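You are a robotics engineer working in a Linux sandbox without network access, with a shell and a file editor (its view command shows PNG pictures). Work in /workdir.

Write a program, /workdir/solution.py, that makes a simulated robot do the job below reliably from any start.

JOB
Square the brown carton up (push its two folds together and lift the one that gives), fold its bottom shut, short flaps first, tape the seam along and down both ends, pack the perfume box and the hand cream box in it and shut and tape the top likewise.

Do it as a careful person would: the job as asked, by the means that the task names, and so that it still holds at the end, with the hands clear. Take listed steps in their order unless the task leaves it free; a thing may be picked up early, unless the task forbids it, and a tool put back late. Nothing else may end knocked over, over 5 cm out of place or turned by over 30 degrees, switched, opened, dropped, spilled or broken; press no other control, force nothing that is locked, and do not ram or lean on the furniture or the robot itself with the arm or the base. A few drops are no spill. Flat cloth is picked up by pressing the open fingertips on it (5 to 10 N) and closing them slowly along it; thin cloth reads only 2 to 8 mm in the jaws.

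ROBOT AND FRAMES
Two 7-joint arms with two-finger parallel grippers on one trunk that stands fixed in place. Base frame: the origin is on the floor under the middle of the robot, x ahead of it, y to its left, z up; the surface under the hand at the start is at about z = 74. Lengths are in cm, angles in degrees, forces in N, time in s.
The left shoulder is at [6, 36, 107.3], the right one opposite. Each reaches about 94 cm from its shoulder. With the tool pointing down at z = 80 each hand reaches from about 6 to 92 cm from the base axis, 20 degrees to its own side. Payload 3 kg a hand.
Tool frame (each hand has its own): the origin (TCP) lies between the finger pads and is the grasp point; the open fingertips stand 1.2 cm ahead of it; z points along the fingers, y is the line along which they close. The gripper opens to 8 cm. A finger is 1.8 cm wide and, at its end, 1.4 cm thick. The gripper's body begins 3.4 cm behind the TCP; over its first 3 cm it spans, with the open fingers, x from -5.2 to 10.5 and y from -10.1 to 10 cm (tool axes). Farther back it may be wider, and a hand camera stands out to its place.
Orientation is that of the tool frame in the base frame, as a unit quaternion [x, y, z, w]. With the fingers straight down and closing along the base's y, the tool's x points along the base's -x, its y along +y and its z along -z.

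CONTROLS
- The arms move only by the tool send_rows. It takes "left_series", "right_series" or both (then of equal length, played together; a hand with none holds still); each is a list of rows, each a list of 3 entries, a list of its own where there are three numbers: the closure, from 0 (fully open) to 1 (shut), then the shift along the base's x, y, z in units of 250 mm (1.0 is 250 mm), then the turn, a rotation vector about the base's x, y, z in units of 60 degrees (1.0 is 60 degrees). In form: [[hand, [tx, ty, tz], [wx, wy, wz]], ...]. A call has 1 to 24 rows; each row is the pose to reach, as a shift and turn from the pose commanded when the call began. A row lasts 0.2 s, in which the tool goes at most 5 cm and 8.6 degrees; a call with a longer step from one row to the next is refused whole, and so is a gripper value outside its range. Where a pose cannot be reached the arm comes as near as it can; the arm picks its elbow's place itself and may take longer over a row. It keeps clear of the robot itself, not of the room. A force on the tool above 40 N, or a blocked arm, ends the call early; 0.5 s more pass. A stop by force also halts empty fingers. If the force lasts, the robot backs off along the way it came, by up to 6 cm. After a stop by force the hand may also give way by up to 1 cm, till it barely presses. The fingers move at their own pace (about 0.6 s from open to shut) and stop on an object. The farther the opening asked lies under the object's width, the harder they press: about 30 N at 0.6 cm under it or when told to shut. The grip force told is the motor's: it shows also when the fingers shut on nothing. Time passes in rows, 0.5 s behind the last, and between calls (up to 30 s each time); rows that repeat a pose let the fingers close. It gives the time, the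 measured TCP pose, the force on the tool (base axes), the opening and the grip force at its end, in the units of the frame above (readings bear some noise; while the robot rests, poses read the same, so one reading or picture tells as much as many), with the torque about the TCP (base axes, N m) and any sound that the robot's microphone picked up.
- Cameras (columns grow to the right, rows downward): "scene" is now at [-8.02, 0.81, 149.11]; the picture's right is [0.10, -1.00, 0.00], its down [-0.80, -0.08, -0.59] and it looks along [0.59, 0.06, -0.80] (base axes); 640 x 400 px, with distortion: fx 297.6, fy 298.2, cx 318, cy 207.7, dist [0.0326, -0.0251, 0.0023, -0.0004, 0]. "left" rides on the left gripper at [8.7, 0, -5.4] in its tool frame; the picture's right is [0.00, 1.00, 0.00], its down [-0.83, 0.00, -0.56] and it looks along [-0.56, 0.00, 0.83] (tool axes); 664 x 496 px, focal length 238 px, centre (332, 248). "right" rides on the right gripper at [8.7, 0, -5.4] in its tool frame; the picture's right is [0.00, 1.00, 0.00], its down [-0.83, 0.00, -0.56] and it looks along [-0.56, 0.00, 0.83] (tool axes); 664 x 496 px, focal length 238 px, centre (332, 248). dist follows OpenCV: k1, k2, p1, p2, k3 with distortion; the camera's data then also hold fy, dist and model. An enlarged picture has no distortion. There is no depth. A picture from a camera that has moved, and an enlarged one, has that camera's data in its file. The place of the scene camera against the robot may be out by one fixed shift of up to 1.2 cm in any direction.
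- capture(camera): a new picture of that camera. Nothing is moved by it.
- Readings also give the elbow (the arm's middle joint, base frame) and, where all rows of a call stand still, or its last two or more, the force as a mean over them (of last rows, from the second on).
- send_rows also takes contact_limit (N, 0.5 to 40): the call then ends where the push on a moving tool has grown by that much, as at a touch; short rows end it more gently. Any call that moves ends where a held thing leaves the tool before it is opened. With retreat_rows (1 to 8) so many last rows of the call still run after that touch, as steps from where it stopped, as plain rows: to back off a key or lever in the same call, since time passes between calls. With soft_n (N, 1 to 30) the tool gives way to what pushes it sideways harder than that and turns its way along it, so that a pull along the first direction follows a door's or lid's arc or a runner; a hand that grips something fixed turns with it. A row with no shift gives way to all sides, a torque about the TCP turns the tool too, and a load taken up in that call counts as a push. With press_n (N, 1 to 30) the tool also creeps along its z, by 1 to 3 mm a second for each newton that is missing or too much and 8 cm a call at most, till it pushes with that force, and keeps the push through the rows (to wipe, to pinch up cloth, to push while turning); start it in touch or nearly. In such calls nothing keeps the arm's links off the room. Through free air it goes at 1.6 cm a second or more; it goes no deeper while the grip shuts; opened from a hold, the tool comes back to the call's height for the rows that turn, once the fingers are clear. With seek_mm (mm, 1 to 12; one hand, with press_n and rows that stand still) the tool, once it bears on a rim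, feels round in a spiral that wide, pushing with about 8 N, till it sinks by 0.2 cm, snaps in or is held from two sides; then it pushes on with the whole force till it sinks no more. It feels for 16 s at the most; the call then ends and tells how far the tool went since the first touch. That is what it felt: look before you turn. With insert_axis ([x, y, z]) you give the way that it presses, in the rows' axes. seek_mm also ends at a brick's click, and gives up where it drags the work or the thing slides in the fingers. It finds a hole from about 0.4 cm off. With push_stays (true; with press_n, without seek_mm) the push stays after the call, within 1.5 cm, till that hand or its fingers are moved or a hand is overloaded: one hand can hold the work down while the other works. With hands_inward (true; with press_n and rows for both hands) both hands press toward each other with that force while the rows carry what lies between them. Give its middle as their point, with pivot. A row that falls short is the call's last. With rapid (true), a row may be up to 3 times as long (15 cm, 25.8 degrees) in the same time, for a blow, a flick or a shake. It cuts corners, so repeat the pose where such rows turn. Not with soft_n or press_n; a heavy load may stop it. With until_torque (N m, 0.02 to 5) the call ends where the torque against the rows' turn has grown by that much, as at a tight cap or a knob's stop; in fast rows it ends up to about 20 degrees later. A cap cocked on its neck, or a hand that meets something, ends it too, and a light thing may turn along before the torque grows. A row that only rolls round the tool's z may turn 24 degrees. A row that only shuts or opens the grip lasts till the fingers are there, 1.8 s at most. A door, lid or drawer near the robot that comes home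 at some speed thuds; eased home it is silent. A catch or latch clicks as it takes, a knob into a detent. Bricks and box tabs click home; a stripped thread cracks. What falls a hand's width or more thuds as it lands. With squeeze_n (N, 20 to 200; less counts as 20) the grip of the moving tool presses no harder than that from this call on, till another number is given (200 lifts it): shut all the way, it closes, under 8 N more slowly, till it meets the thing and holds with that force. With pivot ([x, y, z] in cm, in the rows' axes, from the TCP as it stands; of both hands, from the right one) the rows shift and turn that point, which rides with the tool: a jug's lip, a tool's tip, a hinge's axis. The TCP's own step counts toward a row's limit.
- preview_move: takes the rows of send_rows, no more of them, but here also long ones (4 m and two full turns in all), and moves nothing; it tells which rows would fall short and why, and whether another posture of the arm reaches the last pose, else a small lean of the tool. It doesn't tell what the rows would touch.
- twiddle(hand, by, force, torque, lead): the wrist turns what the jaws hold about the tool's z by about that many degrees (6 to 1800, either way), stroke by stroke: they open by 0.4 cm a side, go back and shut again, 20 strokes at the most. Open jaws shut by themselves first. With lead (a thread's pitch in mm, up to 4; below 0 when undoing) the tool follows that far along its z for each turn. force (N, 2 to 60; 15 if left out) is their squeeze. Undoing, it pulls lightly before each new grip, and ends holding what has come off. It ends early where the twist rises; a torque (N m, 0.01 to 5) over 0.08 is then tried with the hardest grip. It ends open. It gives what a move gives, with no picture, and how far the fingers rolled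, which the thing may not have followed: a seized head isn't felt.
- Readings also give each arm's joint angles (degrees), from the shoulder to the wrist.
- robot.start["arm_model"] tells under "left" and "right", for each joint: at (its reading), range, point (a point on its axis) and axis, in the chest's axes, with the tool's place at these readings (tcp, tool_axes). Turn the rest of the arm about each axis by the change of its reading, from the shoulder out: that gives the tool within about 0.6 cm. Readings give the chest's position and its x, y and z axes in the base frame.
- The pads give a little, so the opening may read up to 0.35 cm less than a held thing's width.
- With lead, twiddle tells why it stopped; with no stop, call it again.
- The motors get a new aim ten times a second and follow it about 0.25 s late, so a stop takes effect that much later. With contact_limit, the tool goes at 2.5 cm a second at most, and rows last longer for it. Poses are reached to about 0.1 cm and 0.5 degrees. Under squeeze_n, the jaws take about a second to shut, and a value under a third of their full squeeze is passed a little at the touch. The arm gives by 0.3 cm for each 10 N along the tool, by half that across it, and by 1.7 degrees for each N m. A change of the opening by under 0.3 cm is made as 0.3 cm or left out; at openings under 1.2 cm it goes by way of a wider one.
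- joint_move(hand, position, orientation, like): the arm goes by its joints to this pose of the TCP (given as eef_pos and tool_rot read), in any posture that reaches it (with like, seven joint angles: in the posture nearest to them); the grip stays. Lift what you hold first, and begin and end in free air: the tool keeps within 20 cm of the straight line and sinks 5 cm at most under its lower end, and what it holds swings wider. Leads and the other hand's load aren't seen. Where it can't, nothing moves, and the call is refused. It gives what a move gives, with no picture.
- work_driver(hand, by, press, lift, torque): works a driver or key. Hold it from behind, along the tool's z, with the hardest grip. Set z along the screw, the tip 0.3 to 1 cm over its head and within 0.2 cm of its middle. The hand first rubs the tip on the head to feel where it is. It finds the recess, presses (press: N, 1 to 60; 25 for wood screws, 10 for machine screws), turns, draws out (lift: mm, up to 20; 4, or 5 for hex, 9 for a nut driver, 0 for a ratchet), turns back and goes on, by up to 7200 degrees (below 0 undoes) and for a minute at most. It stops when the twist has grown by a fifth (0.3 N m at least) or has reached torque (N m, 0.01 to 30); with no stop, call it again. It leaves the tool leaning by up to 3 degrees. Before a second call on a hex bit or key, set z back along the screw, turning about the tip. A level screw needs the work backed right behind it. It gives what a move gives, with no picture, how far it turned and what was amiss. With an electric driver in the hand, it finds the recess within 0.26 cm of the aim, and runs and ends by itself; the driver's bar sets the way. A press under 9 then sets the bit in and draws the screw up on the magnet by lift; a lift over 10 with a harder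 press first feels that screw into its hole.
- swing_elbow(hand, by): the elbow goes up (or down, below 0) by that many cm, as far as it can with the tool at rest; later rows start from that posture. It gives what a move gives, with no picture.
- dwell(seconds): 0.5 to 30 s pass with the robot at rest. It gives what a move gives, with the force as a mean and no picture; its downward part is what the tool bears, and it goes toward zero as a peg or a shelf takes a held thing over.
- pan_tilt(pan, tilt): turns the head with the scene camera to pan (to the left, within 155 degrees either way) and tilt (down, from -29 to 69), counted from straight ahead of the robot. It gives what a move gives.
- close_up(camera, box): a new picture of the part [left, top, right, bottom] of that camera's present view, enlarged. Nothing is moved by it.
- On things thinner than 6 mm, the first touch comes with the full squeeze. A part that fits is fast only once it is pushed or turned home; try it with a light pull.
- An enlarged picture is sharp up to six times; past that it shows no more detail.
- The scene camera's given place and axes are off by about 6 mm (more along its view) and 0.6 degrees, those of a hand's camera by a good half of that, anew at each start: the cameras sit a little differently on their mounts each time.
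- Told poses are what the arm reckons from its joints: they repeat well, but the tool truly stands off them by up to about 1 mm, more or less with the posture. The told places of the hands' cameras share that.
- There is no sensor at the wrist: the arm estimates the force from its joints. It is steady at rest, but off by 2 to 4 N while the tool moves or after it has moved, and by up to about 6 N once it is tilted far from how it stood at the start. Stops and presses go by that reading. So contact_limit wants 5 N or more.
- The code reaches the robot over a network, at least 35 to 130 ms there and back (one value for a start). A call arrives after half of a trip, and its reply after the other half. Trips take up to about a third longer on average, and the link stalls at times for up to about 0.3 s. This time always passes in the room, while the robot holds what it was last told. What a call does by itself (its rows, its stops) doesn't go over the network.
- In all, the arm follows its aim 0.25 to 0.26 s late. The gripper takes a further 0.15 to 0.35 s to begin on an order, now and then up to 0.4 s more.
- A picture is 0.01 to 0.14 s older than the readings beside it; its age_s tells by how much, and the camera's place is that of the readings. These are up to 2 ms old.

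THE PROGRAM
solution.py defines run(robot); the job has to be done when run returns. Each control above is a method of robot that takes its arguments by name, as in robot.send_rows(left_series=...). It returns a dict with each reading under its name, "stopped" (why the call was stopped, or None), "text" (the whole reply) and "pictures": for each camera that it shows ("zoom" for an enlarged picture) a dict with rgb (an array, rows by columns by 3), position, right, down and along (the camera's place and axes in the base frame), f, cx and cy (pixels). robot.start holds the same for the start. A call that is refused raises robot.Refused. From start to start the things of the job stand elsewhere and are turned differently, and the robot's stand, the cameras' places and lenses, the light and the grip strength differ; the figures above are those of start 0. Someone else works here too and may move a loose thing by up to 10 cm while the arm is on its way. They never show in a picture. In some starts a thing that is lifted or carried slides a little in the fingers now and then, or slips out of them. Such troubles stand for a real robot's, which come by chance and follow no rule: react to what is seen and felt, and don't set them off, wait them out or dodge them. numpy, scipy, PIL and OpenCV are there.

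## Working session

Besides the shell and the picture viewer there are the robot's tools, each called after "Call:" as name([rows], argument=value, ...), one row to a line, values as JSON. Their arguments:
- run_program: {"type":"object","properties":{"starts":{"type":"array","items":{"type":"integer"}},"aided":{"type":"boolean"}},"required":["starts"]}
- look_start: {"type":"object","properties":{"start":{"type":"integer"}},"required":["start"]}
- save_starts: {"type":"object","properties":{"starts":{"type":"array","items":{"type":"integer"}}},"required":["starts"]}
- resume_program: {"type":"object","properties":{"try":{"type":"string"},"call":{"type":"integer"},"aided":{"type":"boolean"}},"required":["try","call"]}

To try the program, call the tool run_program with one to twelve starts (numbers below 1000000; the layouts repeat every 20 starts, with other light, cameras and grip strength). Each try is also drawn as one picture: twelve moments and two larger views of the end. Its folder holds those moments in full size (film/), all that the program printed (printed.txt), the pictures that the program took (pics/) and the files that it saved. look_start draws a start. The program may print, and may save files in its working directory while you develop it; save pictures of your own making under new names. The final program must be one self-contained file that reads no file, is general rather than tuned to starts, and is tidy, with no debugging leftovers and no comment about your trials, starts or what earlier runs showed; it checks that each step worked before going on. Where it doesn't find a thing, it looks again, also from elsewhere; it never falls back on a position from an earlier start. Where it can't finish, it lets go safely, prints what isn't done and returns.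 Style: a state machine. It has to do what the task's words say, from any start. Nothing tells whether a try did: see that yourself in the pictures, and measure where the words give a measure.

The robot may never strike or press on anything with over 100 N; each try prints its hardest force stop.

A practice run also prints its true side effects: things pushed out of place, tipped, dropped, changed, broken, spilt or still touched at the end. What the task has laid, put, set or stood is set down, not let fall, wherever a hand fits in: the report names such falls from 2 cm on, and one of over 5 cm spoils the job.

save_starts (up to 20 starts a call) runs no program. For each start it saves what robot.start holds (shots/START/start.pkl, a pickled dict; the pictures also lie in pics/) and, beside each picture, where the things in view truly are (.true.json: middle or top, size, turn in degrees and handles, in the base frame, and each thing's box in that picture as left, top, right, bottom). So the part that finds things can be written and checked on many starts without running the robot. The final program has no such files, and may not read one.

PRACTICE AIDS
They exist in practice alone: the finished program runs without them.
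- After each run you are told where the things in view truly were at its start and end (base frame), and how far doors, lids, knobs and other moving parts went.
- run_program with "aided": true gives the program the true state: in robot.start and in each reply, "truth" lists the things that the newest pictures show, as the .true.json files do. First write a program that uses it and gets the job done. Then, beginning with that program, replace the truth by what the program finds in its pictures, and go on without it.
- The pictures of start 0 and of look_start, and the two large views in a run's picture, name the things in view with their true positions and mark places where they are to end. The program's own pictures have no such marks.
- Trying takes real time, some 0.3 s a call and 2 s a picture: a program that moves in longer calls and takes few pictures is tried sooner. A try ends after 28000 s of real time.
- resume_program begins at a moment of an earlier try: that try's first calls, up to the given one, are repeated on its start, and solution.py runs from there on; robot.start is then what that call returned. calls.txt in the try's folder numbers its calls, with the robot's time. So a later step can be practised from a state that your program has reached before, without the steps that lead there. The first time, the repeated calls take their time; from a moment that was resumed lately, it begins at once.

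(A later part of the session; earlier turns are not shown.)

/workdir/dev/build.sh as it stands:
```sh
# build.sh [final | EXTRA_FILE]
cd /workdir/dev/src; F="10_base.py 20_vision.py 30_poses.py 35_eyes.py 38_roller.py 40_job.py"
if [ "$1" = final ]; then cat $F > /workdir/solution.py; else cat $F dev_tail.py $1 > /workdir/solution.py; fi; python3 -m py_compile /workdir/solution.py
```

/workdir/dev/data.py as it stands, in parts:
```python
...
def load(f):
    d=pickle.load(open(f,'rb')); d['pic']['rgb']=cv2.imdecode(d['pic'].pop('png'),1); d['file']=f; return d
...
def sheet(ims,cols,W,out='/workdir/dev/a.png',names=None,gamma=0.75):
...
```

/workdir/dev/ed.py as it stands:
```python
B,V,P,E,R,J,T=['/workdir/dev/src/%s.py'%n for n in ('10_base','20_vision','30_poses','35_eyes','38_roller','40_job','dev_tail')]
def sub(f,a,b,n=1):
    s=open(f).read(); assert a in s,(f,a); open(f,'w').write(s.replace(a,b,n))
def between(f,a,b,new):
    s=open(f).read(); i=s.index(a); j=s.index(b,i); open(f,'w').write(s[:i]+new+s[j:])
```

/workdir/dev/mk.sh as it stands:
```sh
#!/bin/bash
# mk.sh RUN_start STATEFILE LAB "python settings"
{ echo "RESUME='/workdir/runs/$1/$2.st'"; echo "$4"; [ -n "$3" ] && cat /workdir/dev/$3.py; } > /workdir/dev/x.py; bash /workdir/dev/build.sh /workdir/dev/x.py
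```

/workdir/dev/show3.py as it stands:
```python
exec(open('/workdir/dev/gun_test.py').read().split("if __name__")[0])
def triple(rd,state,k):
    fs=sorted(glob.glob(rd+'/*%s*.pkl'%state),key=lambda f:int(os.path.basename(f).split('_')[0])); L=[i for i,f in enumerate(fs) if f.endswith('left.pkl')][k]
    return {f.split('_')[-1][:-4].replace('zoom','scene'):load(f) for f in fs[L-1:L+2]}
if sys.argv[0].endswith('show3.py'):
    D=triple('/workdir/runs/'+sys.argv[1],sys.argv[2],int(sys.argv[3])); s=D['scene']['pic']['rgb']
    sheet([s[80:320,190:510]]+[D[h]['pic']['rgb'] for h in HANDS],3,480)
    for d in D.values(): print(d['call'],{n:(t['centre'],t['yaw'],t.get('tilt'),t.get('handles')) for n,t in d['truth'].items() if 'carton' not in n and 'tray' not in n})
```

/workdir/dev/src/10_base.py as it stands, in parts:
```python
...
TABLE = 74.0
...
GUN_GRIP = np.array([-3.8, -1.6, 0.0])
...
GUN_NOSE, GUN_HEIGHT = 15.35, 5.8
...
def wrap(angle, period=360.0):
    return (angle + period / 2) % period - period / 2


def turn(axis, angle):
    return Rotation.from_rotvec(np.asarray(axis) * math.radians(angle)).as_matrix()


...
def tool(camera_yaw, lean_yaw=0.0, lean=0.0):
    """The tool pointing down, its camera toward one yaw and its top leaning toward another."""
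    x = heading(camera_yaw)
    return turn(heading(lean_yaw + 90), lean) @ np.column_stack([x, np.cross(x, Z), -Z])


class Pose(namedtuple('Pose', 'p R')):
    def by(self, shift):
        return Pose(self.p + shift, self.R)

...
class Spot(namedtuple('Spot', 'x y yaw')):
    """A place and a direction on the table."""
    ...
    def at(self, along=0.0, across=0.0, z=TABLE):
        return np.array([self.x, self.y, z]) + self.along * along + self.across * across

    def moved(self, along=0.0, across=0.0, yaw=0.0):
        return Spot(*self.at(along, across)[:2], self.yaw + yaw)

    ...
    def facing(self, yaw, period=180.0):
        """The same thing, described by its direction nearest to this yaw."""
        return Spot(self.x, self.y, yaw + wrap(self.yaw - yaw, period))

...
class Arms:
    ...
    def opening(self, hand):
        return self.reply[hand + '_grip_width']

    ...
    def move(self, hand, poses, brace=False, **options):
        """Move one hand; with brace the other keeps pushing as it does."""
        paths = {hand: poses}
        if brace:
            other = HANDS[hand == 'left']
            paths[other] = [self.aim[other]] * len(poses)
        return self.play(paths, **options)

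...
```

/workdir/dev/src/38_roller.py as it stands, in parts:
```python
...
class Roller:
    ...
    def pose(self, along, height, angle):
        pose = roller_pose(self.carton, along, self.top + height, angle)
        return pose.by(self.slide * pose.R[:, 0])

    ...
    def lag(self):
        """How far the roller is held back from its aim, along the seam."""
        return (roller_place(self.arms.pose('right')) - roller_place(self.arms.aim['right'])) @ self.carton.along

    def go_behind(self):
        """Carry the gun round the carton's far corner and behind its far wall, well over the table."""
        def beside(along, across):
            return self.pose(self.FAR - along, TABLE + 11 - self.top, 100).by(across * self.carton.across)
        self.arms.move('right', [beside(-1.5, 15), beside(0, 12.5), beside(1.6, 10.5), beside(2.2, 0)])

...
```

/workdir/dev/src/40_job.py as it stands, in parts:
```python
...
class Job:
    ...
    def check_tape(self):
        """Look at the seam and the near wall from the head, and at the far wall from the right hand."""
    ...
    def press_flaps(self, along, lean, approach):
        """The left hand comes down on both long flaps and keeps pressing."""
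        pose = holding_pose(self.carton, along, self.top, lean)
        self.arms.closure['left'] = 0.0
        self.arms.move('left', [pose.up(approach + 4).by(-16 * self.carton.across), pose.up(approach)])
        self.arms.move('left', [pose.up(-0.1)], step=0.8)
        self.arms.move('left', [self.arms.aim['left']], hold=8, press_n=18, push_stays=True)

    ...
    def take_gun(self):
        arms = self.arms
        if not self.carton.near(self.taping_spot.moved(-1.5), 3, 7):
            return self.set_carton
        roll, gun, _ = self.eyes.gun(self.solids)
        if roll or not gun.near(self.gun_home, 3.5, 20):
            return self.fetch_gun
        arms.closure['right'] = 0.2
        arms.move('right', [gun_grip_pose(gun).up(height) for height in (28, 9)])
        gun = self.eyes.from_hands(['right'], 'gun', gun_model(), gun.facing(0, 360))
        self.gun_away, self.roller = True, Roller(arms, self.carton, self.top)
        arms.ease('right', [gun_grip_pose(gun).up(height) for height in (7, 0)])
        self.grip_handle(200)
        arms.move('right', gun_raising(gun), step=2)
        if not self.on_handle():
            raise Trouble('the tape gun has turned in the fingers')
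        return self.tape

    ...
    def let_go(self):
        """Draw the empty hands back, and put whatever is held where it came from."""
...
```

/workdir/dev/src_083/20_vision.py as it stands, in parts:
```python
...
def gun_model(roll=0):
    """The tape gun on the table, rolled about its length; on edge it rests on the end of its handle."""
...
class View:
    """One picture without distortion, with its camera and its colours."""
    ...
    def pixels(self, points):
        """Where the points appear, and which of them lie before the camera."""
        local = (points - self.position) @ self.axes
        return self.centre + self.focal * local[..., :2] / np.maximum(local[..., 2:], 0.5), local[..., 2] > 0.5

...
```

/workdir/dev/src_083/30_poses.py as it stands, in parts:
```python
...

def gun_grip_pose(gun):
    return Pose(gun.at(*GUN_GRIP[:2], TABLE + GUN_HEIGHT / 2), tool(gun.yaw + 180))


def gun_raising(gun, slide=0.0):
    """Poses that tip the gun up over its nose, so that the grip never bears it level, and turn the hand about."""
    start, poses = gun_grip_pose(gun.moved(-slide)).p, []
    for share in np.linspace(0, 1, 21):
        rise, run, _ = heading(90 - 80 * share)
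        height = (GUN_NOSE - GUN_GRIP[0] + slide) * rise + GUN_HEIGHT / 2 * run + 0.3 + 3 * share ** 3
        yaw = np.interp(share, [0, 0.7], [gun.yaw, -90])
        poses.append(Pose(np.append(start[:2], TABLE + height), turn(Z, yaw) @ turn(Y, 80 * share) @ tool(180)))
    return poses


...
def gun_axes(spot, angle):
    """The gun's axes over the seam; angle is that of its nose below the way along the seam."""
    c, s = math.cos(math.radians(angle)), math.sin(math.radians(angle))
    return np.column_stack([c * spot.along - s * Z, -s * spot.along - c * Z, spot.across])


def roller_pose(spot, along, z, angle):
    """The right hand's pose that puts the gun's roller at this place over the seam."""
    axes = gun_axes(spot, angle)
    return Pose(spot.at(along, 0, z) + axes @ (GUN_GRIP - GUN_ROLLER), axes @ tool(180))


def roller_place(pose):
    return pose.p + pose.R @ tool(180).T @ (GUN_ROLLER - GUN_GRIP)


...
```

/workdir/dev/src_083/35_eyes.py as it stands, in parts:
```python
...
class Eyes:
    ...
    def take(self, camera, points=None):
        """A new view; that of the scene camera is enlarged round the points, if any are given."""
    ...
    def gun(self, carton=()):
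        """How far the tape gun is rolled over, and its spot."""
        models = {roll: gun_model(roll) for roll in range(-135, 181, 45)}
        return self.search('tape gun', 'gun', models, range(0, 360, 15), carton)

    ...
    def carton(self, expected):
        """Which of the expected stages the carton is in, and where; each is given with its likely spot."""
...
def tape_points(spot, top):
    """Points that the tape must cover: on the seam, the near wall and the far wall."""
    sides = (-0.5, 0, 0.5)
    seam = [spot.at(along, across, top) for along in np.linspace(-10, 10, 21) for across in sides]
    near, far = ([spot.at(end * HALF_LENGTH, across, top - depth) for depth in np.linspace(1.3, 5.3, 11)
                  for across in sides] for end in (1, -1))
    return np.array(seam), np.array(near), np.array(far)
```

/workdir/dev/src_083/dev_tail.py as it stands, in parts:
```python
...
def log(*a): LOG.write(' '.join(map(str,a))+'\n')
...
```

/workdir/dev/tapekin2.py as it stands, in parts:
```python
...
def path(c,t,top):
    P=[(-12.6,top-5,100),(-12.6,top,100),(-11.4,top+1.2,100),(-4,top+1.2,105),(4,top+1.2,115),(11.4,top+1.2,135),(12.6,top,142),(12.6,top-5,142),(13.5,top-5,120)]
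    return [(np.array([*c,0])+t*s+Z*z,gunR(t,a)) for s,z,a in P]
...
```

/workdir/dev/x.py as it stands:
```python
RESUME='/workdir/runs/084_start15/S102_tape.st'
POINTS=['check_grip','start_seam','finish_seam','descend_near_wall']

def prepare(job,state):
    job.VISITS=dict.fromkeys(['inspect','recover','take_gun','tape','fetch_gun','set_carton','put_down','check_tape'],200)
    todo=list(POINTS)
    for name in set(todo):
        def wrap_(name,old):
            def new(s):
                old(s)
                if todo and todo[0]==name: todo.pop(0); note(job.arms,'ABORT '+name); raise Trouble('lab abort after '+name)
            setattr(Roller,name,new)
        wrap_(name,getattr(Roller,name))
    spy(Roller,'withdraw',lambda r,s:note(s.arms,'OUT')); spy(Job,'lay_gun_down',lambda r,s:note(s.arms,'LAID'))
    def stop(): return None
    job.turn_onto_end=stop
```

View /workdir/dev/a.png

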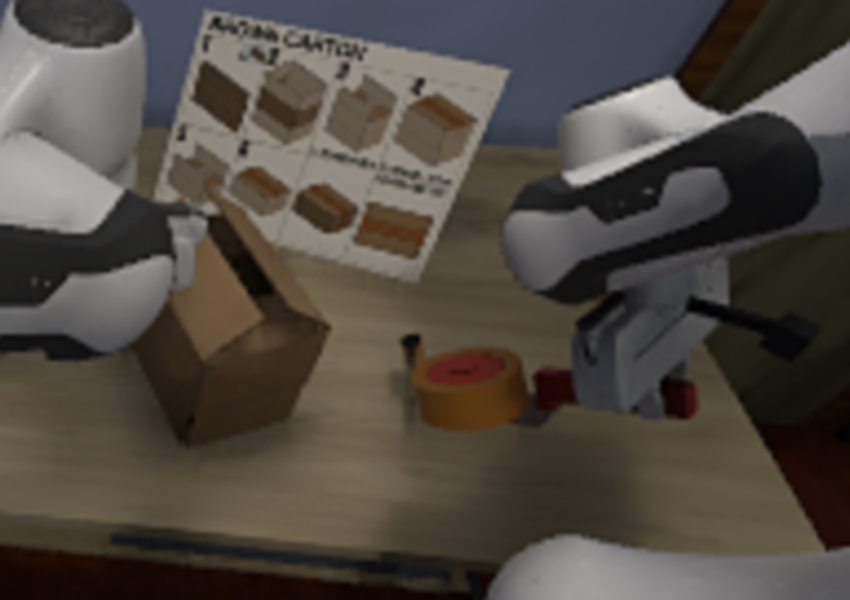

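```bash
cd /workdir; grep -h "    survey" runs/086*/log.txt | sed -E 's/.*gun (\[[^]]*\]).*/\1/'; grep -A14 " tape elb" runs/086_start12/log.txt | grep "STATE\|roll\|touch" | grep -v "14[0-9].0\]\|15[0-9].0\]\|13[0-9].0\]" | cut -c1-120; echo 074/4;  grep -A8 -m1 " tape elb" runs/074_start4/log.txt | cut -c1-120; grep "carton (" runs/086_start12/log.txt | sed -n '4,9p' | cut -c1-150
python3 - <<'EOF'
import sys; sys.argv=['x']
exec(open('/workdir/dev/show3.py').read().split("if sys.argv[0].endswith('show3")[0])
fs=sorted(glob.glob('/workdir/runs/086_start12/*check_tape_right.pkl'))
ims=[load(f)['pic']['rgb'][100:400,130:530] for f in fs]
ims.append(load(glob.glob('/workdir/runs/086_start19/124_*.pkl')[0])['pic']['rgb'])
sheet(ims,3,420)
EOF
```

```text
[72.8 -50.2 347.5]
[58.9 -56.1 8.8]
[44.4 -42.8 348.8]
[50.8 -52.8 347.5]
STATE #93 t=205 tape elbows 31 -53
    roll [-14.6 -6.3 94.0] lag -0.04 dz 0.00 F[0.1 1.1 -5.9] w2.21 g20 slide 0.00 0 (0.0s)
    touch False right z 94.52 w2.21 (0.0s)
    roll [-13.6 -6.5 94.0] lag -0.01 dz -0.04 F[0.9 3.3 -7.7] w2.21 g20 slide 0.00 0 (0.0s)
    roll [-10.9 -6.5 86.0] lag -0.47 dz 0.05 F[5.1 5.2 -6.3] w2.29 g20 slide 0.00 0 (0.0s)
    roll [-9.1 -1.8 86.0] lag -0.55 dz 0.00 F[6.3 4.0 -7.1] w2.50 g20 slide 0.00 1 (0.0s)
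    roll [-10.1 2.8 98.0] lag 0.07 dz -0.01 F[1.2 3.2 -6.5] w2.21 g21 slide 0.00 0 (0.0s)
    touch True right z 110.91 w2.21 (0.0s)
    roll [-5.0 1.1 98.0] lag -0.10 dz 0.14 F[3.0 3.2 1.7] w2.21 g20 slide 0.11 1 (0.0s)
STATE #164 t=391 tape elbows 31 -53
    roll [-14.6 -6.3 94.0] lag -0.04 dz -0.02 F[1.0 1.6 -5.8] w2.21 g20 slide 0.00 0 (0.0s)
    touch False right z 94.59 w2.21 (0.0s)
    roll [-13.6 -6.5 94.0] lag -0.05 dz 0.01 F[2.0 3.9 -7.4] w2.21 g20 slide 0.00 0 (0.0s)
    roll [-10.9 -6.5 86.0] lag -0.54 dz 0.07 F[5.8 4.0 -6.3] w2.29 g20 slide 0.00 0 (0.0s)
    roll [-9.1 -1.8 86.0] lag -0.61 dz 0.05 F[6.2 4.5 -7.0] w2.47 g20 slide 0.00 1 (0.0s)
    roll [-10.1 2.8 98.0] lag 0.07 dz 0.05 F[2.3 2.8 -5.9] w2.21 g20 slide 0.00 0 (0.0s)
    touch True right z 110.94 w2.21 (0.0s)
    roll [-5.0 1.1 98.0] lag -0.12 dz 0.13 F[3.8 3.3 2.5] w2.21 g20 slide 0.14 1 (0.0s)
STATE #225 t=554 tape elbows 31 -53
    roll [-14.6 -6.3 94.0] lag -0.14 dz -0.07 F[0.8 2.8 -5.8] w2.21 g20 slide 0.00 0 (0.0s)
    touch False right z 94.57 w2.21 (0.0s)
    roll [-13.6 -6.5 94.0] lag -0.07 dz -0.02 F[0.8 2.2 -6.6] w2.21 g20 slide 0.00 0 (0.0s)
    roll [-10.9 -6.5 86.0] lag -0.57 dz 0.09 F[5.4 4.4 -5.9] w2.29 g20 slide 0.00 0 (0.0s)
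    roll [-9.1 -1.8 86.0] lag -0.57 dz 0.09 F[6.3 4.6 -5.6] w2.47 g20 slide 0.00 1 (0.0s)
    roll [-10.1 2.8 98.0] lag 0.01 dz -0.01 F[2.0 2.5 -4.2] w2.21 g20 slide 0.00 0 (0.0s)
    touch True right z 111.07 w2.21 (0.0s)
    roll [-5.0 1.1 98.0] lag -0.01 dz 0.16 F[3.6 3.3 2.0] w2.21 g20 slide 0.26 1 (0.0s)
STATE #392 t=948 tape elbows 31 -53
    roll [-14.6 1.0 94.0] lag -0.08 dz -0.04 F[0.2 1.2 -5.3] w2.21 g20 slide 0.00 0 (0.0s)
    touch False right z 94.53 w2.21 (0.0s)
    roll [-13.6 -6.5 94.0] lag -0.06 dz -0.02 F[0.6 2.5 -4.7] w2.21 g20 slide 0.00 0 (0.0s)
    roll [-10.9 -6.5 86.0] lag -0.52 dz -0.04 F[5.9 4.2 -5.4] w2.31 g20 slide 0.00 1 (0.0s)
    roll [-9.1 -1.8 86.0] lag -0.58 dz -0.04 F[5.3 3.8 -6.7] w2.50 g20 slide 0.00 0 (0.0s)
    roll [-10.1 2.8 98.0] lag 0.07 dz -0.03 F[1.8 3.2 -5.9] w2.21 g20 slide 0.00 0 (0.0s)
    touch True right z 103.65 w2.21 (0.0s)
    roll [-5.0 1.1 98.0] lag -0.15 dz 0.12 F[3.7 4.6 2.6] w2.21 g20 slide 0.19 2 (0.0s)
074/4
STATE #99 t=208 tape elbows 35 -48
    roll [-13.6 -6.5 94.0] lag -0.03 dz -0.04 F[0.3 5.2 -3.0] w2.18 g21 slide 0.00 0 (0.0s)
    roll [-10.9 -6.5 86.0] lag -0.59 dz 0.05 F[3.3 7.0 -2.0] w2.29 g21 slide 0.00 0 (0.0s)
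    roll [-9.1 -1.8 86.0] lag -0.57 dz 0.01 F[4.8 7.5 -2.9] w2.48 g21 slide 0.00 1 (0.0s)
    roll [-10.1 2.8 98.0] lag -0.04 dz 0.00 F[0.1 5.5 -2.5] w2.18 g20 slide 0.00 0 (0.0s)
    touch True right z 110.67 w2.18 (0.0s)
    roll [-5.0 1.1 98.0] lag -0.08 dz 0.11 F[2.6 6.8 5.8] w2.18 g21 slide -0.14 2 (0.0s)
    roll [9.0 0.9 130.0] lag -0.21 dz 0.06 F[1.1 5.8 4.7] w2.18 g21 slide -0.14 0 (0.0s)
    roll [14.1 -1.7 158.0] lag 0.15 dz -0.15 F[0.3 6.5 -2.7] w2.18 g21 slide -0.14 0 (0.0s)
    carton ('bottom up', 92, 50) [55.9 -14.6 204.0] planned [55.5 -15.0 205.0] err(al -0.04 ac -0.28 yaw -3.6) Kbf=50 Kw=88 fbf=50 lbf=92 rbf=95 rw=92
    carton ('bottom up', 92, 90) [56.1 -14.8 202.5] planned [55.9 -14.6 205.0] err(al -0.10 ac -0.07 yaw -4.6) Kbf=90 Kw=88 fbf=90 lbf=92 rbf=95 rw=92
    carton ('bottom up', 92, 90) [56.0 -14.8 202.8] planned [56.1 -14.8 205.0] err(al -0.04 ac -0.09 yaw -4.3) Kbf=90 Kw=88 fbf=90 lbf=92 rbf=95 rw=92
    carton ('bottom up', 92, 90) [56.1 -14.7 203.0] planned [56.0 -14.8 205.0] err(al -0.07 ac -0.26 yaw -4.1) Kbf=90 Ktf=2 Kw=88 fbf=90 lbf=92 rbf=95
    carton ('bottom up', 92, 90) [56.2 -14.8 203.8] planned [56.1 -14.7 205.0] err(al -0.11 ac -0.12 yaw -3.5) Kbf=90 Kw=88 fbf=90 lbf=92 rbf=95 rw=92
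    carton ('on end', 0, 0) [55.4 -14.9 179.8] planned [55.5 -15.0 183.0] err(al 0.11 ac 0.14 yaw -2.9) Kbf=90 Kw=88 fbf=90 rw=92 (0.7s)Traceback (most recent call last):
  File "<stdin>", line 5, in <module>
IndexError: list index out of range
```

View /workdir/dev/a.png

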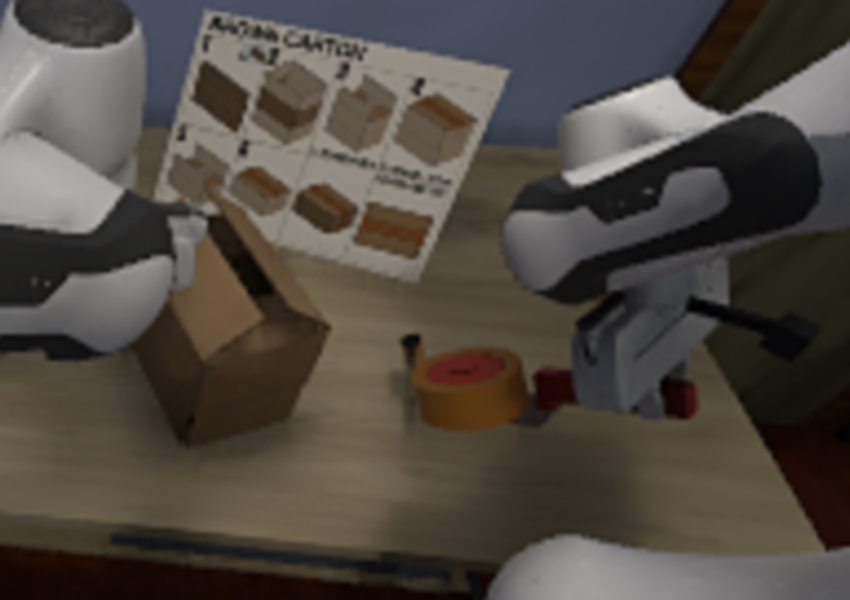

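```bash
cd /workdir; python3 - <<'EOF'
import sys; sys.argv=['x']
exec(open('/workdir/dev/show3.py').read().split("if sys.argv[0].endswith('show3")[0])
fs=sorted(glob.glob('/workdir/runs/086_start12/*check_tape_right.pkl'))
ims=[]
for f in fs:
    d=load(f); im=d['pic']['rgb'].copy(); v=View(d['pic']); n=int(os.path.basename(f).split('_')[0])
    st=sorted(glob.glob('/workdir/runs/086_start12/S*_inspect.st'),key=lambda s:abs(int(os.path.basename(s)[1:].split('_')[0])-n+6))[0]; s=pickle.load(open(st,'rb'))
    for p in v.pixels(tape_points(Spot(*s['carton']),91.35 if n<300 else 84)[2])[0]: cv2.circle(im,tuple(np.int32(p)),1,(0,255,0),-1)
    ims.append(im[100:400,130:530])
ims.append(load(glob.glob('/workdir/runs/086_start19/123_*.pkl')[0])['pic']['rgb'])
sheet(ims,3,420)
EOF
```

```text
(no output)
```

View /workdir/dev/a.png

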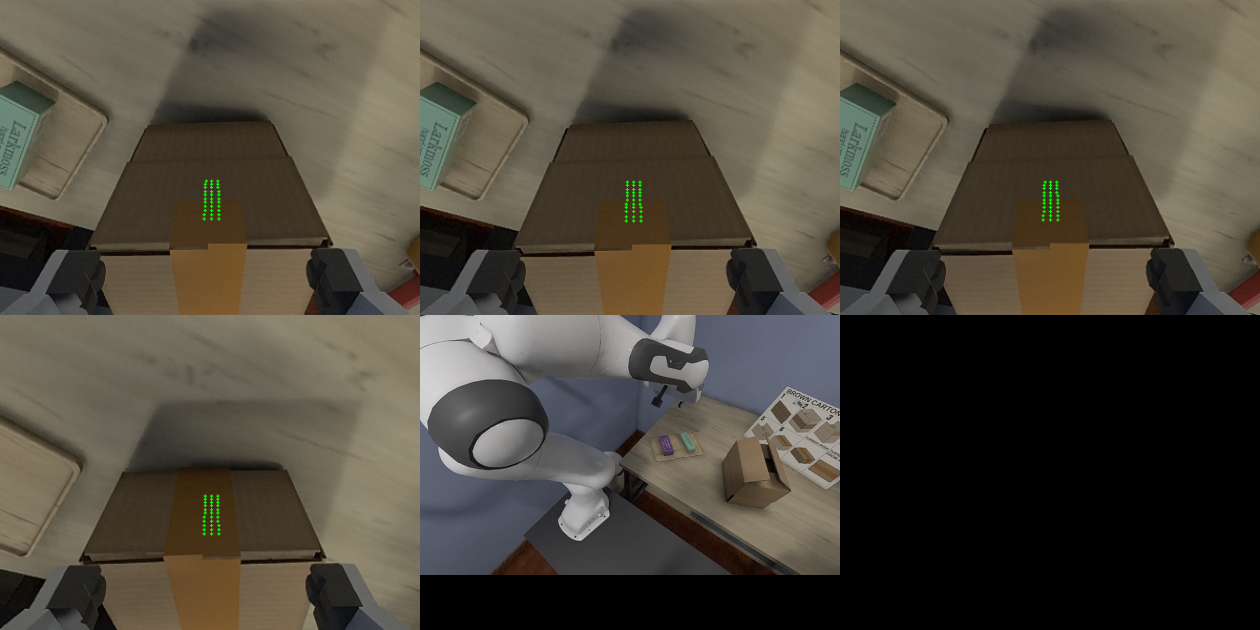

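```bash
cd /workdir
cat > /tmp/e.py <<'EOF'
exec(open('/workdir/dev/ed.py').read())
sub(P,"start, poses = gun_grip_pose(gun.moved(-slide)).p, []","start, poses = gun_grip_pose(gun.moved(-min(slide, max(0, gun.x - 44)))).p, []")
sub(P,"[gun.yaw, -90])","[wrap(gun.yaw), -90])")
sub(J,"gun_model(), gun.facing(0, 360))","gun_model(), gun)")
EOF
python3 /tmp/e.py
cat > dev/climb_lab.py <<'EOF'

def prepare(job,state):
    def lab():
        r=job.roller; a=job.arms; far=r.FAR
        r.go_behind(); job.press_flaps(7.5,12,7)
        for name,ways in VARIANTS:
            ang=ways[0][2]
            a.move('right',[r.pose(far-1.5,ways[0][1],ang)],step=1,hold=3); free=r.lag(); F0=np.array(a.reply['right_wrist_force']); out=[]
            for w in ways:
                a.move('right',[r.pose(far+w[0],w[1],w[2])],step=0.4,hold=2)
                snd=' '.join(l[6:] for l in a.reply['text'].split('\n') if 'heard' in l)
                out.append('%.1f/%.1f d%.2f F%.1f w%.2f%s'%(w[0],w[1],free-r.lag(),(np.array(a.reply['right_wrist_force'])-F0)@-job.carton.along,a.opening('right'),snd))
            log('VAR',name,' | '.join(out))
            a.move('right',[r.pose(far-2.5,ways[-1][1],ang)],step=0.5,hold=3); log('   off',[l for l in a.reply['text'].split('\n') if 'heard' in l],'w%.2f'%a.opening('right'))
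    return lab
def ramp(i0,i1,h0,h1,a0,a1,n=7): return [(i0*.4,h0,a0),(i0*.7,h0,a0)]+[tuple(x) for x in np.linspace([i0,h0,a0],[i1,h1,a1],n)]
VARIANTS=eval(VAR)
EOF
bash dev/mk.sh 086_start12 S93_tape climb_lab "VAR='''[('now',ramp(1.7,3.5,-6.5,-1.8,86,86)),('deep',ramp(3.2,5,-7.2,-2.5,82,82)),('low',ramp(1.7,3.5,-8,-3,86,86)),('flat',ramp(1.0,1.6,-6.5,-1.8,96,96))]'''"
```

```text
(no output)
```

Call:
resume_program(try="086_start12", call=93)

```text
start 12: the program ran to its end; ended at 296 s after 48 calls; force stops 0; side effects: parcel back bottom is still touched; parcel front bottom is still touched; parcel gun is still touched; picture: runs/087_start12/film.png
truly, at the start (base frame, cm): brown carton middle [63.9, -15.5, 74.2], turned -69.0 degrees; perfume box middle [58.6, 21.3, 76.4], turned 164.0 degrees; brown carton inside top [59.9, -17.0, 81.8], turned -69.0 degrees; hand cream box middle [55.8, 9.6, 76.2], turned 169.0 degrees; wooden tray middle [57.2, 15.5, 74.6], turned -103.0 degrees; brown carton front bottom flap middle [55.8, -18.5, 74.2], turned to 0.0 degrees (shut 90.0, open 0.0); brown carton left bottom flap middle [54.9, -15.1, 74.8], turned to 0.0 degrees (shut 90.0, open 0.0); brown carton back bottom flap middle [61.1, -32.6, 75.1], turned to 0.0 degrees (shut 90.0, open 0.0); brown carton left wall middle [62.6, -12.2, 74.8], turned to 2.0 degrees (shut 90.0, open 0.0); brown carton back wall middle [69.2, -29.5, 75.1], turned to 178.0 degrees (shut 90.0, open 0.0); brown carton left top flap middle [70.4, -9.3, 74.8], turned to 0.0 degrees (shut 90.0, open 0.0); brown carton front top flap middle [72.0, -12.5, 74.2], turned to 0.0 degrees (shut 90.0, open 0.0); brown carton back top flap middle [77.2, -26.5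, 75.1], turned to 0.0 degrees (shut 90.0, open 0.0); red tape gun middle [58.6, -55.5, 76.9], turned 8.0 degrees
truly, at the end (base frame, cm): brown carton middle [52.4, -8.1, 86.4], turned -155.0 degrees; perfume box middle [58.6, 21.3, 76.4], turned 164.0 degrees; brown carton inside top [55.7, -15.0, 90.6], turned -155.0 degrees; hand cream box middle [55.8, 9.6, 76.2], turned 169.0 degrees; brown carton right bottom flap middle [49.2, -17.9, 90.5], turned to 95.1 degrees (shut 90.0, open 0.0); brown carton right wall middle [45.8, -19.7, 86.4], turned to 92.1 degrees (shut 90.0, open 0.0); red tape gun middle [72.9, -6.4, 103.1], turned 48.0 degrees; brown carton front bottom flap middle [54.1, -11.6, 91.2], turned to 90.5 degrees (shut 90.0, open 0.0); brown carton back bottom flap middle [57.9, -18.3, 91.2], turned to 90.4 degrees (shut 90.0, open 0.0); brown carton back wall middle [59.5, -21.8, 86.4], turned to 87.9 degrees (shut 90.0, open 0.0); brown carton right top flap middle [45.8, -19.7, 78.2], turned to -0.0 degrees (shut 90.0, open 0.0); brown carton left bottom flap middle [62.7, -11.9, 90.7], turned to 92.4 degrees (shut 90.0, open 0.0); brown carton front top flap middle [52.5, -8.1, 77.8], turned to 0.3 degrees (shut 90.0, open 0.0); brown carton back top flap middle [59.4, -21.7, 77.8], turned to 1.3 degrees (shut 90.0, open 0.0); brown carton left wall middle [66.1, -10.2, 86.4], turned to 92.1 degrees (shut 90.0, open 0.0); brown carton left top flap middle [66.1, -10.2, 78.2], turned to 0.0 degrees (shut 90.0, open 0.0)
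truly, parts that move: brown carton front bottom flap turns from 90 (shut) to 0 (open) degrees: 0 at the start, 0 to 90.5 on the way, 90.5 at the end; brown carton left bottom flap turns from 90 (shut) to 0 (open) degrees: 0 at the start, 0 to 154.3 on the way, 92.4 at the end; brown carton back bottom flap turns from 90 (shut) to 0 (open) degrees: 0 at the start, 0 to 90.4 on the way, 90.4 at the end; brown carton left wall turns from 90 (shut) to 0 (open) degrees: 2 at the start, 2 to 135 on the way, 92.1 at the end; brown carton back wall turns from 90 (shut) to 0 (open) degrees: 178 at the start, 45 to 178 on the way, 87.9 at the end; brown carton left top flap turns from 90 (shut) to 0 (open) degrees: 0 at the start, 0 to 0 on the way, 0 at the end; brown carton front top flap turns from 90 (shut) to 0 (open) degrees: 0 at the start, 0 to 1 on the way, 0.3 at the end; brown carton back top flap turns from 90 (shut) to 0 (open) degrees: 0 at the start, 0 to 1.4 on the way, 1.3 at the end
```

```bash
cd /workdir; grep "VAR\|off\|Trace\|Error" runs/087_start12/log.txt
```

```text
VAR now 0.7/-6.5 d0.35 F4.9 w2.21 | 1.2/-6.5 d0.51 F5.0 w2.24 | 1.7/-6.5 d0.56 F6.3 w2.29 | 2.0/-5.7 d0.48 F5.1 w2.31 | 2.3/-4.9 d0.49 F6.3 w2.34 | 2.6/-4.2 d0.54 F4.9 w2.39 | 2.9/-3.4 d0.52 F4.4 w2.42 rip | 3.2/-2.6 d0.50 F4.6 w2.44 | 3.5/-1.8 d0.49 F4.6 w2.47
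   off [] w2.21
VAR deep 1.3/-7.2 d0.43 F3.9 w2.26 | 2.2/-7.2 d0.44 F5.1 w2.37 | 3.2/-7.2 d0.46 F4.4 w2.47 | 3.5/-6.4 d0.51 F3.5 w2.50 | 3.8/-5.6 d0.52 F2.9 w2.52 | 4.1/-4.8 d0.51 F4.3 w2.55 | 4.4/-4.1 d0.54 F4.6 w2.60 | 4.7/-3.3 d0.53 F4.2 w2.63 rip | 5.0/-2.5 d0.62 F4.9 w2.65 rip
   off [] w2.21
VAR low 0.7/-8.0 d0.39 F3.1 w2.21 | 1.2/-8.0 d0.46 F4.2 w2.24 | 1.7/-8.0 d0.43 F4.2 w2.29 | 2.0/-7.2 d0.41 F4.3 w2.31 | 2.3/-6.3 d0.43 F3.3 w2.34 | 2.6/-5.5 d0.49 F3.8 w2.39 | 2.9/-4.7 d0.44 F2.6 w2.42 | 3.2/-3.8 d0.47 F3.6 w2.44 | 3.5/-3.0 d0.55 F4.3 w2.47 rip
   off [] w2.21
VAR flat 0.4/-6.5 d0.10 F-1.0 w2.21 | 0.7/-6.5 d0.39 F2.2 w2.21 | 1.0/-6.5 d0.48 F3.0 w2.21 | 1.1/-5.7 d0.44 F2.6 w2.21 | 1.2/-4.9 d0.51 F2.8 w2.21 | 1.3/-4.2 d0.51 F2.2 w2.24 | 1.4/-3.4 d0.58 F2.4 w2.24 | 1.5/-2.6 d0.48 F2.9 w2.26 | 1.6/-1.8 d0.52 F3.1 w2.26
   off [] w2.21
```

```bash
cd /workdir; cat > /tmp/e.py <<'EOF'
exec(open('/workdir/dev/ed.py').read())
sub(P,"def gun_grip_pose(gun):\n    return Pose(gun.at(*GUN_GRIP[:2], TABLE + GUN_HEIGHT / 2), tool(gun.yaw + 180))",
"GUN_HOLD = tool(180, 180, 0)\n\n\ndef gun_grip_pose(gun):\n    return Pose(gun.at(*GUN_GRIP[:2], TABLE + GUN_HEIGHT / 2), turn(Z, gun.yaw) @ GUN_HOLD)")
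sub(P,"turn(Y, 80 * share) @ tool(180)","turn(Y, 80 * share) @ GUN_HOLD")
sub(P,"axes @ tool(180))","axes @ GUN_HOLD)")
sub(P,"pose.R @ tool(180).T","pose.R @ GUN_HOLD.T")
sub(R,"        pose = roller_pose(self.carton, along, self.top + height, angle)\n        return pose.by(self.slide * pose.R[:, 0])",
"        pose = roller_pose(self.carton, along, self.top + height, angle)\n        return pose.by(-self.slide * gun_axes(self.carton, angle)[:, 0])")
EOF
python3 /tmp/e.py
cat > dev/climb_lab.py <<'EOF'

def prepare(job,state):
    def lab():
        a=job.arms
        for k,(name,lean,ways) in enumerate(VARIANTS):
            globals()['GUN_HOLD']=tool(180,180,lean)
            job.take_gun(); r=job.roller; far=r.FAR
            r.go_behind(); job.press_flaps(7.5,12,7)
            ang=ways[0][2]
            a.move('right',[r.pose(far-1.5,ways[0][1],ang)],step=1,hold=3); free=r.lag(); F0=np.array(a.reply['right_wrist_force']); out=[]
            for w in ways:
                a.move('right',[r.pose(far+w[0],w[1],w[2])],step=0.4,hold=2)
                snd=' '.join(l[6:] for l in a.reply['text'].split('\n') if 'heard' in l)
                out.append('%.1f/%.1f d%.2f w%.2f%s'%(w[0],w[1],free-r.lag(),a.opening('right'),snd))
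            log('VAR',name,' | '.join(out))
            a.move('right',[r.pose(far-2.5,ways[-1][1],ang)],step=0.5,hold=3)
            job.let_go(); job.gun_away=False; job.view=job.eyes.take('scene'); job.check_tape()
    return lab
def ramp(i0,i1,h0,h1,a0,a1,n=7): return [(i0*.4,h0,a0),(i0*.7,h0,a0)]+[tuple(x) for x in np.linspace([i0,h0,a0],[i1,h1,a1],n)]
VARIANTS=eval(VAR)
EOF
ls runs/086_start12/S*take_gun*; bash dev/mk.sh 086_start12 S85_take_gun climb_lab "VAR='''[('low part',0,ramp(1.7,2.6,-6.5,-4.2,86,86,4)),('now',0,ramp(1.7,3.5,-6.5,-1.8,86,86)),('tilt',15,ramp(1.7,3.5,-6.5,-1.8,86,86))]'''"
```

```text
runs/086_start12/S156_take_gun.st
runs/086_start12/S216_take_gun.st
runs/086_start12/S383_take_gun.st
runs/086_start12/S84_take_gun.st
```

```bash
cd /workdir; sed -i 's/S85_take_gun/S84_take_gun/' dev/x.py; bash dev/build.sh /workdir/dev/x.py
```

```text
(no output)
```

Call:
resume_program(try="086_start12", call=84)

```text
start 12: the program ran to its end; ended at 1150 s after 388 calls; force stops 0; side effects: none; picture: runs/088_start12/film.png
truly, at the start (base frame, cm): brown carton middle [63.9, -15.5, 74.2], turned -69.0 degrees; perfume box middle [58.6, 21.3, 76.4], turned 164.0 degrees; brown carton inside top [59.9, -17.0, 81.8], turned -69.0 degrees; hand cream box middle [55.8, 9.6, 76.2], turned 169.0 degrees; wooden tray middle [57.2, 15.5, 74.6], turned -103.0 degrees; brown carton front bottom flap middle [55.8, -18.5, 74.2], turned to 0.0 degrees (shut 90.0, open 0.0); brown carton left bottom flap middle [54.9, -15.1, 74.8], turned to 0.0 degrees (shut 90.0, open 0.0); brown carton back bottom flap middle [61.1, -32.6, 75.1], turned to 0.0 degrees (shut 90.0, open 0.0); brown carton left wall middle [62.6, -12.2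, 74.8], turned to 2.0 degrees (shut 90.0, open 0.0); brown carton back wall middle [69.2, -29.5, 75.1], turned to 178.0 degrees (shut 90.0, open 0.0); brown carton left top flap middle [70.4, -9.3, 74.8], turned to 0.0 degrees (shut 90.0, open 0.0); brown carton front top flap middle [72.0, -12.5, 74.2], turned to 0.0 degrees (shut 90.0, open 0.0); brown carton back top flap middle [77.2, -26.5, 75.1], turned to 0.0 degrees (shut 90.0, open 0.0); red tape gun middle [58.6, -55.5, 76.9], turned 8.0 degrees
truly, at the end (base frame, cm): brown carton middle [52.0, -8.3, 79.0], turned 26.0 degrees; brown carton left top flap middle [48.6, -18.7, 83.1], turned to 94.8 degrees (shut 90.0, open 0.0); brown carton back top flap middle [56.6, -18.9, 83.8], turned to 90.4 degrees (shut 90.0, open 0.0); red tape gun middle [59.3, -56.0, 76.9], turned 8.0 degrees; brown carton left wall middle [45.1, -20.2, 79.0], turned to 92.0 degrees (shut 90.0, open 0.0); wooden tray middle [57.2, 15.5, 74.6], turned -103.0 degrees; brown carton back wall middle [58.3, -22.3, 79.0], turned to 88.0 degrees (shut 90.0, open 0.0); brown carton front top flap middle [53.7, -11.7, 83.8], turned to 90.4 degrees (shut 90.0, open 0.0); brown carton right top flap middle [61.7, -11.9, 83.3], turned to 91.9 degrees (shut 90.0, open 0.0)
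truly, parts that move: brown carton front bottom flap turns from 90 (shut) to 0 (open) degrees: 0 at the start, 0 to 90.5 on the way, 90 at the end; brown carton left bottom flap turns from 90 (shut) to 0 (open) degrees: 0 at the start, 0 to 154.3 on the way, 89.7 at the end; brown carton back bottom flap turns from 90 (shut) to 0 (open) degrees: 0 at the start, 0 to 90.4 on the way, 90 at the end; brown carton left wall turns from 90 (shut) to 0 (open) degrees: 2 at the start, 2 to 135 on the way, 92 at the end; brown carton back wall turns from 90 (shut) to 0 (open) degrees: 178 at the start, 45 to 178 on the way, 88 at the end; brown carton left top flap turns from 90 (shut) to 0 (open) degrees: 0 at the start, 0 to 158 on the way, 94.8 at the end; brown carton front top flap turns from 90 (shut) to 0 (open) degrees: 0 at the start, -94.2 to 90.4 on the way, 90.4 at the end; brown carton back top flap turns from 90 (shut) to 0 (open) degrees: 0 at the start, -94.6 to 90.5 on the way, 90.4 at the end
lab: stopped in row 19 (right hand): the held thing left the tool; the commanded pose is now the measured one
the tape on the bottom has gaps
the tape on the bottom has gaps
Not done: tape its bottom
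```

```bash
cd /workdir; grep "VAR\|share\|Trace\|Error\|   #" runs/088_start12/log.txt; cat > dev/farwall.py <<'EOF'
import sys
exec(open('/workdir/dev/show3.py').read().split("if sys.argv[0].endswith('show3")[0])
ims=[]
for rd in sys.argv[1:]:
    for f in sorted(glob.glob('/workdir/runs/'+rd+'/*_right.pkl')):
        p=load(f)['pic']
        if p['position'][0]>66 and p['position'][1]>-25 and ('lab' in f or 'check_tape' in f): ims.append(p['rgb'][190:360,220:450])
sheet(ims,min(4,len(ims)),300)
EOF
python3 dev/farwall.py 088_start12
```

```text
VAR low part 0.7/-6.5 d0.36 w2.21 | 1.2/-6.5 d0.47 w2.24 | 1.7/-6.5 d0.47 w2.29 | 2.0/-5.7 d0.42 w2.31 | 2.3/-5.0 d0.41 w2.37 | 2.6/-4.2 d0.50 w2.39
   #110 send_rows [] stopped in row 19 (right hand): the held thing left the tool; the commanded pose is now the measured one
   #171 send_rows ['heard: snap'] None
    share 1.00 (0.0s)
    share 1.00 (0.0s)
    share 0.52 (0.0s)
   #230 send_rows ['heard: snap'] None
    share 1.00 (0.0s)
    share 1.00 (0.0s)
    share 0.55 (0.0s)
   #290 send_rows ['heard: snap'] None
    share 1.00 (0.0s)
    share 1.00 (0.0s)
    share 0.55 (0.0s)
    share 0.25 (0.0s)
    share 0.27 (0.0s)
   #430 send_rows ['heard: snap, rip'] None
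   #449 send_rows ['heard: rip, snap, rip'] None
   #452 send_rows ['heard: snap'] None
    share 1.00 (0.0s)
    share 1.00 (0.0s)
    share 1.00 (0.0s)
```

View /workdir/dev/a.png

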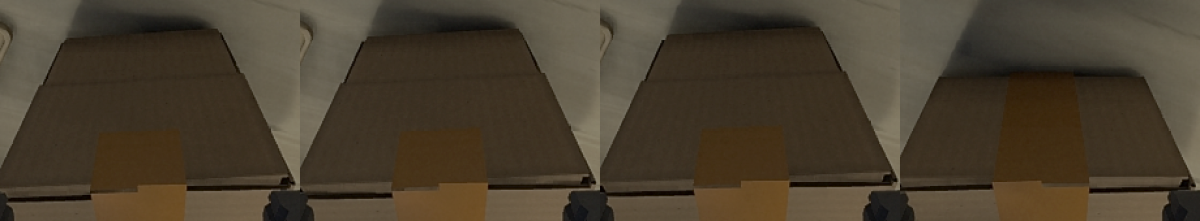

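```bash
cd /workdir; for d in runs/074_start* runs/081_start* runs/086_start{1,15}; do echo -n "$(basename $d): "; grep "roll \[-10.9\|roll \[-9.1" $d/log.txt | sed -E 's/.*lag (\S+).* w(\S+) (g[0-9]+) slide \S+ ([0-9]).*/\1 \2 \3 r\4;/' | head -4 | tr '\n' ' '; grep share $d/log.txt | sed -n 3p | awk '{printf "%s", $2}'; echo; done
cat > dev/once_lab.py <<'EOF'

def prepare(job,state):
    old=job.check_tape
    def check_tape(): old()
    job.check_tape=check_tape
EOF
bash dev/mk.sh 086_start12 S84_take_gun once_lab "GUN_HOLD=tool(180,180,15)"
```

```text
074_start10: -1.14 2.23 g39 r0; -1.20 2.35 g39 r1; 
074_start11: -0.95 2.24 g39 r0; -0.94 2.43 g40 r1; -0.94 2.24 g40 r1; -1.02 2.43 g40 r2; 1.00
074_start4: -0.59 2.29 g21 r0; -0.57 2.48 g21 r1; -0.58 2.29 g21 r1; -0.69 2.48 g21 r2; 1.00
074_start7: -0.63 2.25 g23 r0; -0.65 2.44 g24 r1; -0.69 2.30 g24 r1; -0.71 2.50 g24 r2; 1.00
074_start8: -1.04 2.25 g38 r0; -1.10 2.43 g38 r1; -1.03 2.27 g38 r1; -1.05 2.46 g38 r2; 1.00
074_start9: -1.05 2.25 g42 r0; -1.19 2.41 g42 r1; 
081_start12: 
081_start13: -0.88 2.31 g37 r0; -0.93 2.52 g37 r1; -0.98 2.29 g37 r1; -1.08 2.47 g37 r2; 1.00
081_start16: -0.80 2.21 g30 r0; -0.85 2.38 g30 r2; -0.69 2.22 g30 r0; -0.81 2.39 g30 r1; 1.00
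081_start17: -0.76 2.27 g28 r0; -0.78 2.46 g28 r1; -0.85 2.30 g27 r1; -0.89 2.49 g28 r2; 1.00
081_start18: -0.87 2.24 g35 r0; -0.92 2.42 g35 r1; -1.00 2.27 g35 r1; -1.02 2.47 g35 r2; 1.00
081_start19: -0.98 2.26 g40 r0; -1.14 2.37 g39 r0; -1.12 2.24 g39 r0; -1.21 2.40 g39 r1; 
086_start1: -1.03 2.24 g36 r0; -1.11 2.39 g37 r1; -0.97 2.32 g37 r1; -1.07 2.47 g37 r2; 1.00
086_start15: -0.73 2.27 g31 r0; -0.88 2.45 g31 r1; -0.81 2.27 g31 r1; -0.86 2.48 g32 r2; 1.00
```

Call:
resume_program(try="086_start12", call=84)

```text
start 12: the program ran to its end; ended at 419 s after 100 calls; force stops 0; side effects: none; picture: runs/089_start12/film.png
truly, at the start (base frame, cm): brown carton middle [63.9, -15.5, 74.2], turned -69.0 degrees; perfume box middle [58.6, 21.3, 76.4], turned 164.0 degrees; brown carton inside top [59.9, -17.0, 81.8], turned -69.0 degrees; hand cream box middle [55.8, 9.6, 76.2], turned 169.0 degrees; wooden tray middle [57.2, 15.5, 74.6], turned -103.0 degrees; brown carton front bottom flap middle [55.8, -18.5, 74.2], turned to 0.0 degrees (shut 90.0, open 0.0); brown carton left bottom flap middle [54.9, -15.1, 74.8], turned to 0.0 degrees (shut 90.0, open 0.0); brown carton back bottom flap middle [61.1, -32.6, 75.1], turned to 0.0 degrees (shut 90.0, open 0.0); brown carton left wall middle [62.6, -12.2, 74.8], turned to 2.0 degrees (shut 90.0, open 0.0); brown carton back wall middle [69.2, -29.5, 75.1], turned to 178.0 degrees (shut 90.0, open 0.0); brown carton left top flap middle [70.4, -9.3, 74.8], turned to 0.0 degrees (shut 90.0, open 0.0); brown carton front top flap middle [72.0, -12.5, 74.2], turned to 0.0 degrees (shut 90.0, open 0.0); brown carton back top flap middle [77.2, -26.5, 75.1], turned to 0.0 degrees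 (shut 90.0, open 0.0); red tape gun middle [58.6, -55.5, 76.9], turned 8.0 degrees
truly, at the end (base frame, cm): brown carton middle [52.5, -8.1, 86.4], turned -155.0 degrees; perfume box middle [58.6, 21.3, 76.4], turned 164.0 degrees; brown carton inside top [55.7, -15.0, 90.6], turned -155.0 degrees; hand cream box middle [55.8, 9.6, 76.2], turned 169.0 degrees; brown carton right bottom flap middle [49.2, -17.9, 90.5], turned to 95.1 degrees (shut 90.0, open 0.0); brown carton right wall middle [45.9, -19.6, 86.4], turned to 92.2 degrees (shut 90.0, open 0.0); brown carton back bottom flap middle [57.9, -18.3, 91.2], turned to 90.4 degrees (shut 90.0, open 0.0); brown carton back wall middle [59.5, -21.7, 86.4], turned to 87.8 degrees (shut 90.0, open 0.0); brown carton front bottom flap middle [54.1, -11.5, 91.2], turned to 90.4 degrees (shut 90.0, open 0.0); red tape gun middle [58.5, -55.7, 76.9], turned -6.0 degrees; wooden tray middle [57.2, 15.5, 74.6], turned -103.0 degrees; brown carton right top flap middle [45.9, -19.6, 78.2], turned to -0.0 degrees (shut 90.0, open 0.0); brown carton left bottom flap middle [62.7, -11.9, 90.7], turned to 92.4 degrees (shut 90.0, open 0.0); brown carton back top flap middle [59.5, -21.7, 77.8], turned to 1.2 degrees (shut 90.0, open 0.0)
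truly, parts that move: brown carton front bottom flap turns from 90 (shut) to 0 (open) degrees: 0 at the start, 0 to 90.4 on the way, 90.4 at the end; brown carton left bottom flap turns from 90 (shut) to 0 (open) degrees: 0 at the start, 0 to 92.4 on the way, 92.4 at the end; brown carton back bottom flap turns from 90 (shut) to 0 (open) degrees: 0 at the start, 0 to 90.4 on the way, 90.4 at the end; brown carton left wall turns from 90 (shut) to 0 (open) degrees: 2 at the start, 2 to 92.3 on the way, 92.2 at the end; brown carton back wall turns from 90 (shut) to 0 (open) degrees: 178 at the start, 87.7 to 178 on the way, 87.8 at the end; brown carton left top flap turns from 90 (shut) to 0 (open) degrees: 0 at the start, 0 to 0 on the way, 0 at the end; brown carton front top flap turns from 90 (shut) to 0 (open) degrees: 0 at the start, -0.7 to 0.8 on the way, 0.5 at the end; brown carton back top flap turns from 90 (shut) to 0 (open) degrees: 0 at the start, 0 to 1.2 on the way, 1.2 at the end
take_gun: stopped in row 11 (right hand): the held thing left the tool; the commanded pose is now the measured one
return_gun: stopped in row 8 (right hand): the held thing left the tool; the commanded pose is now the measured one
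the tape on the bottom has gaps
```

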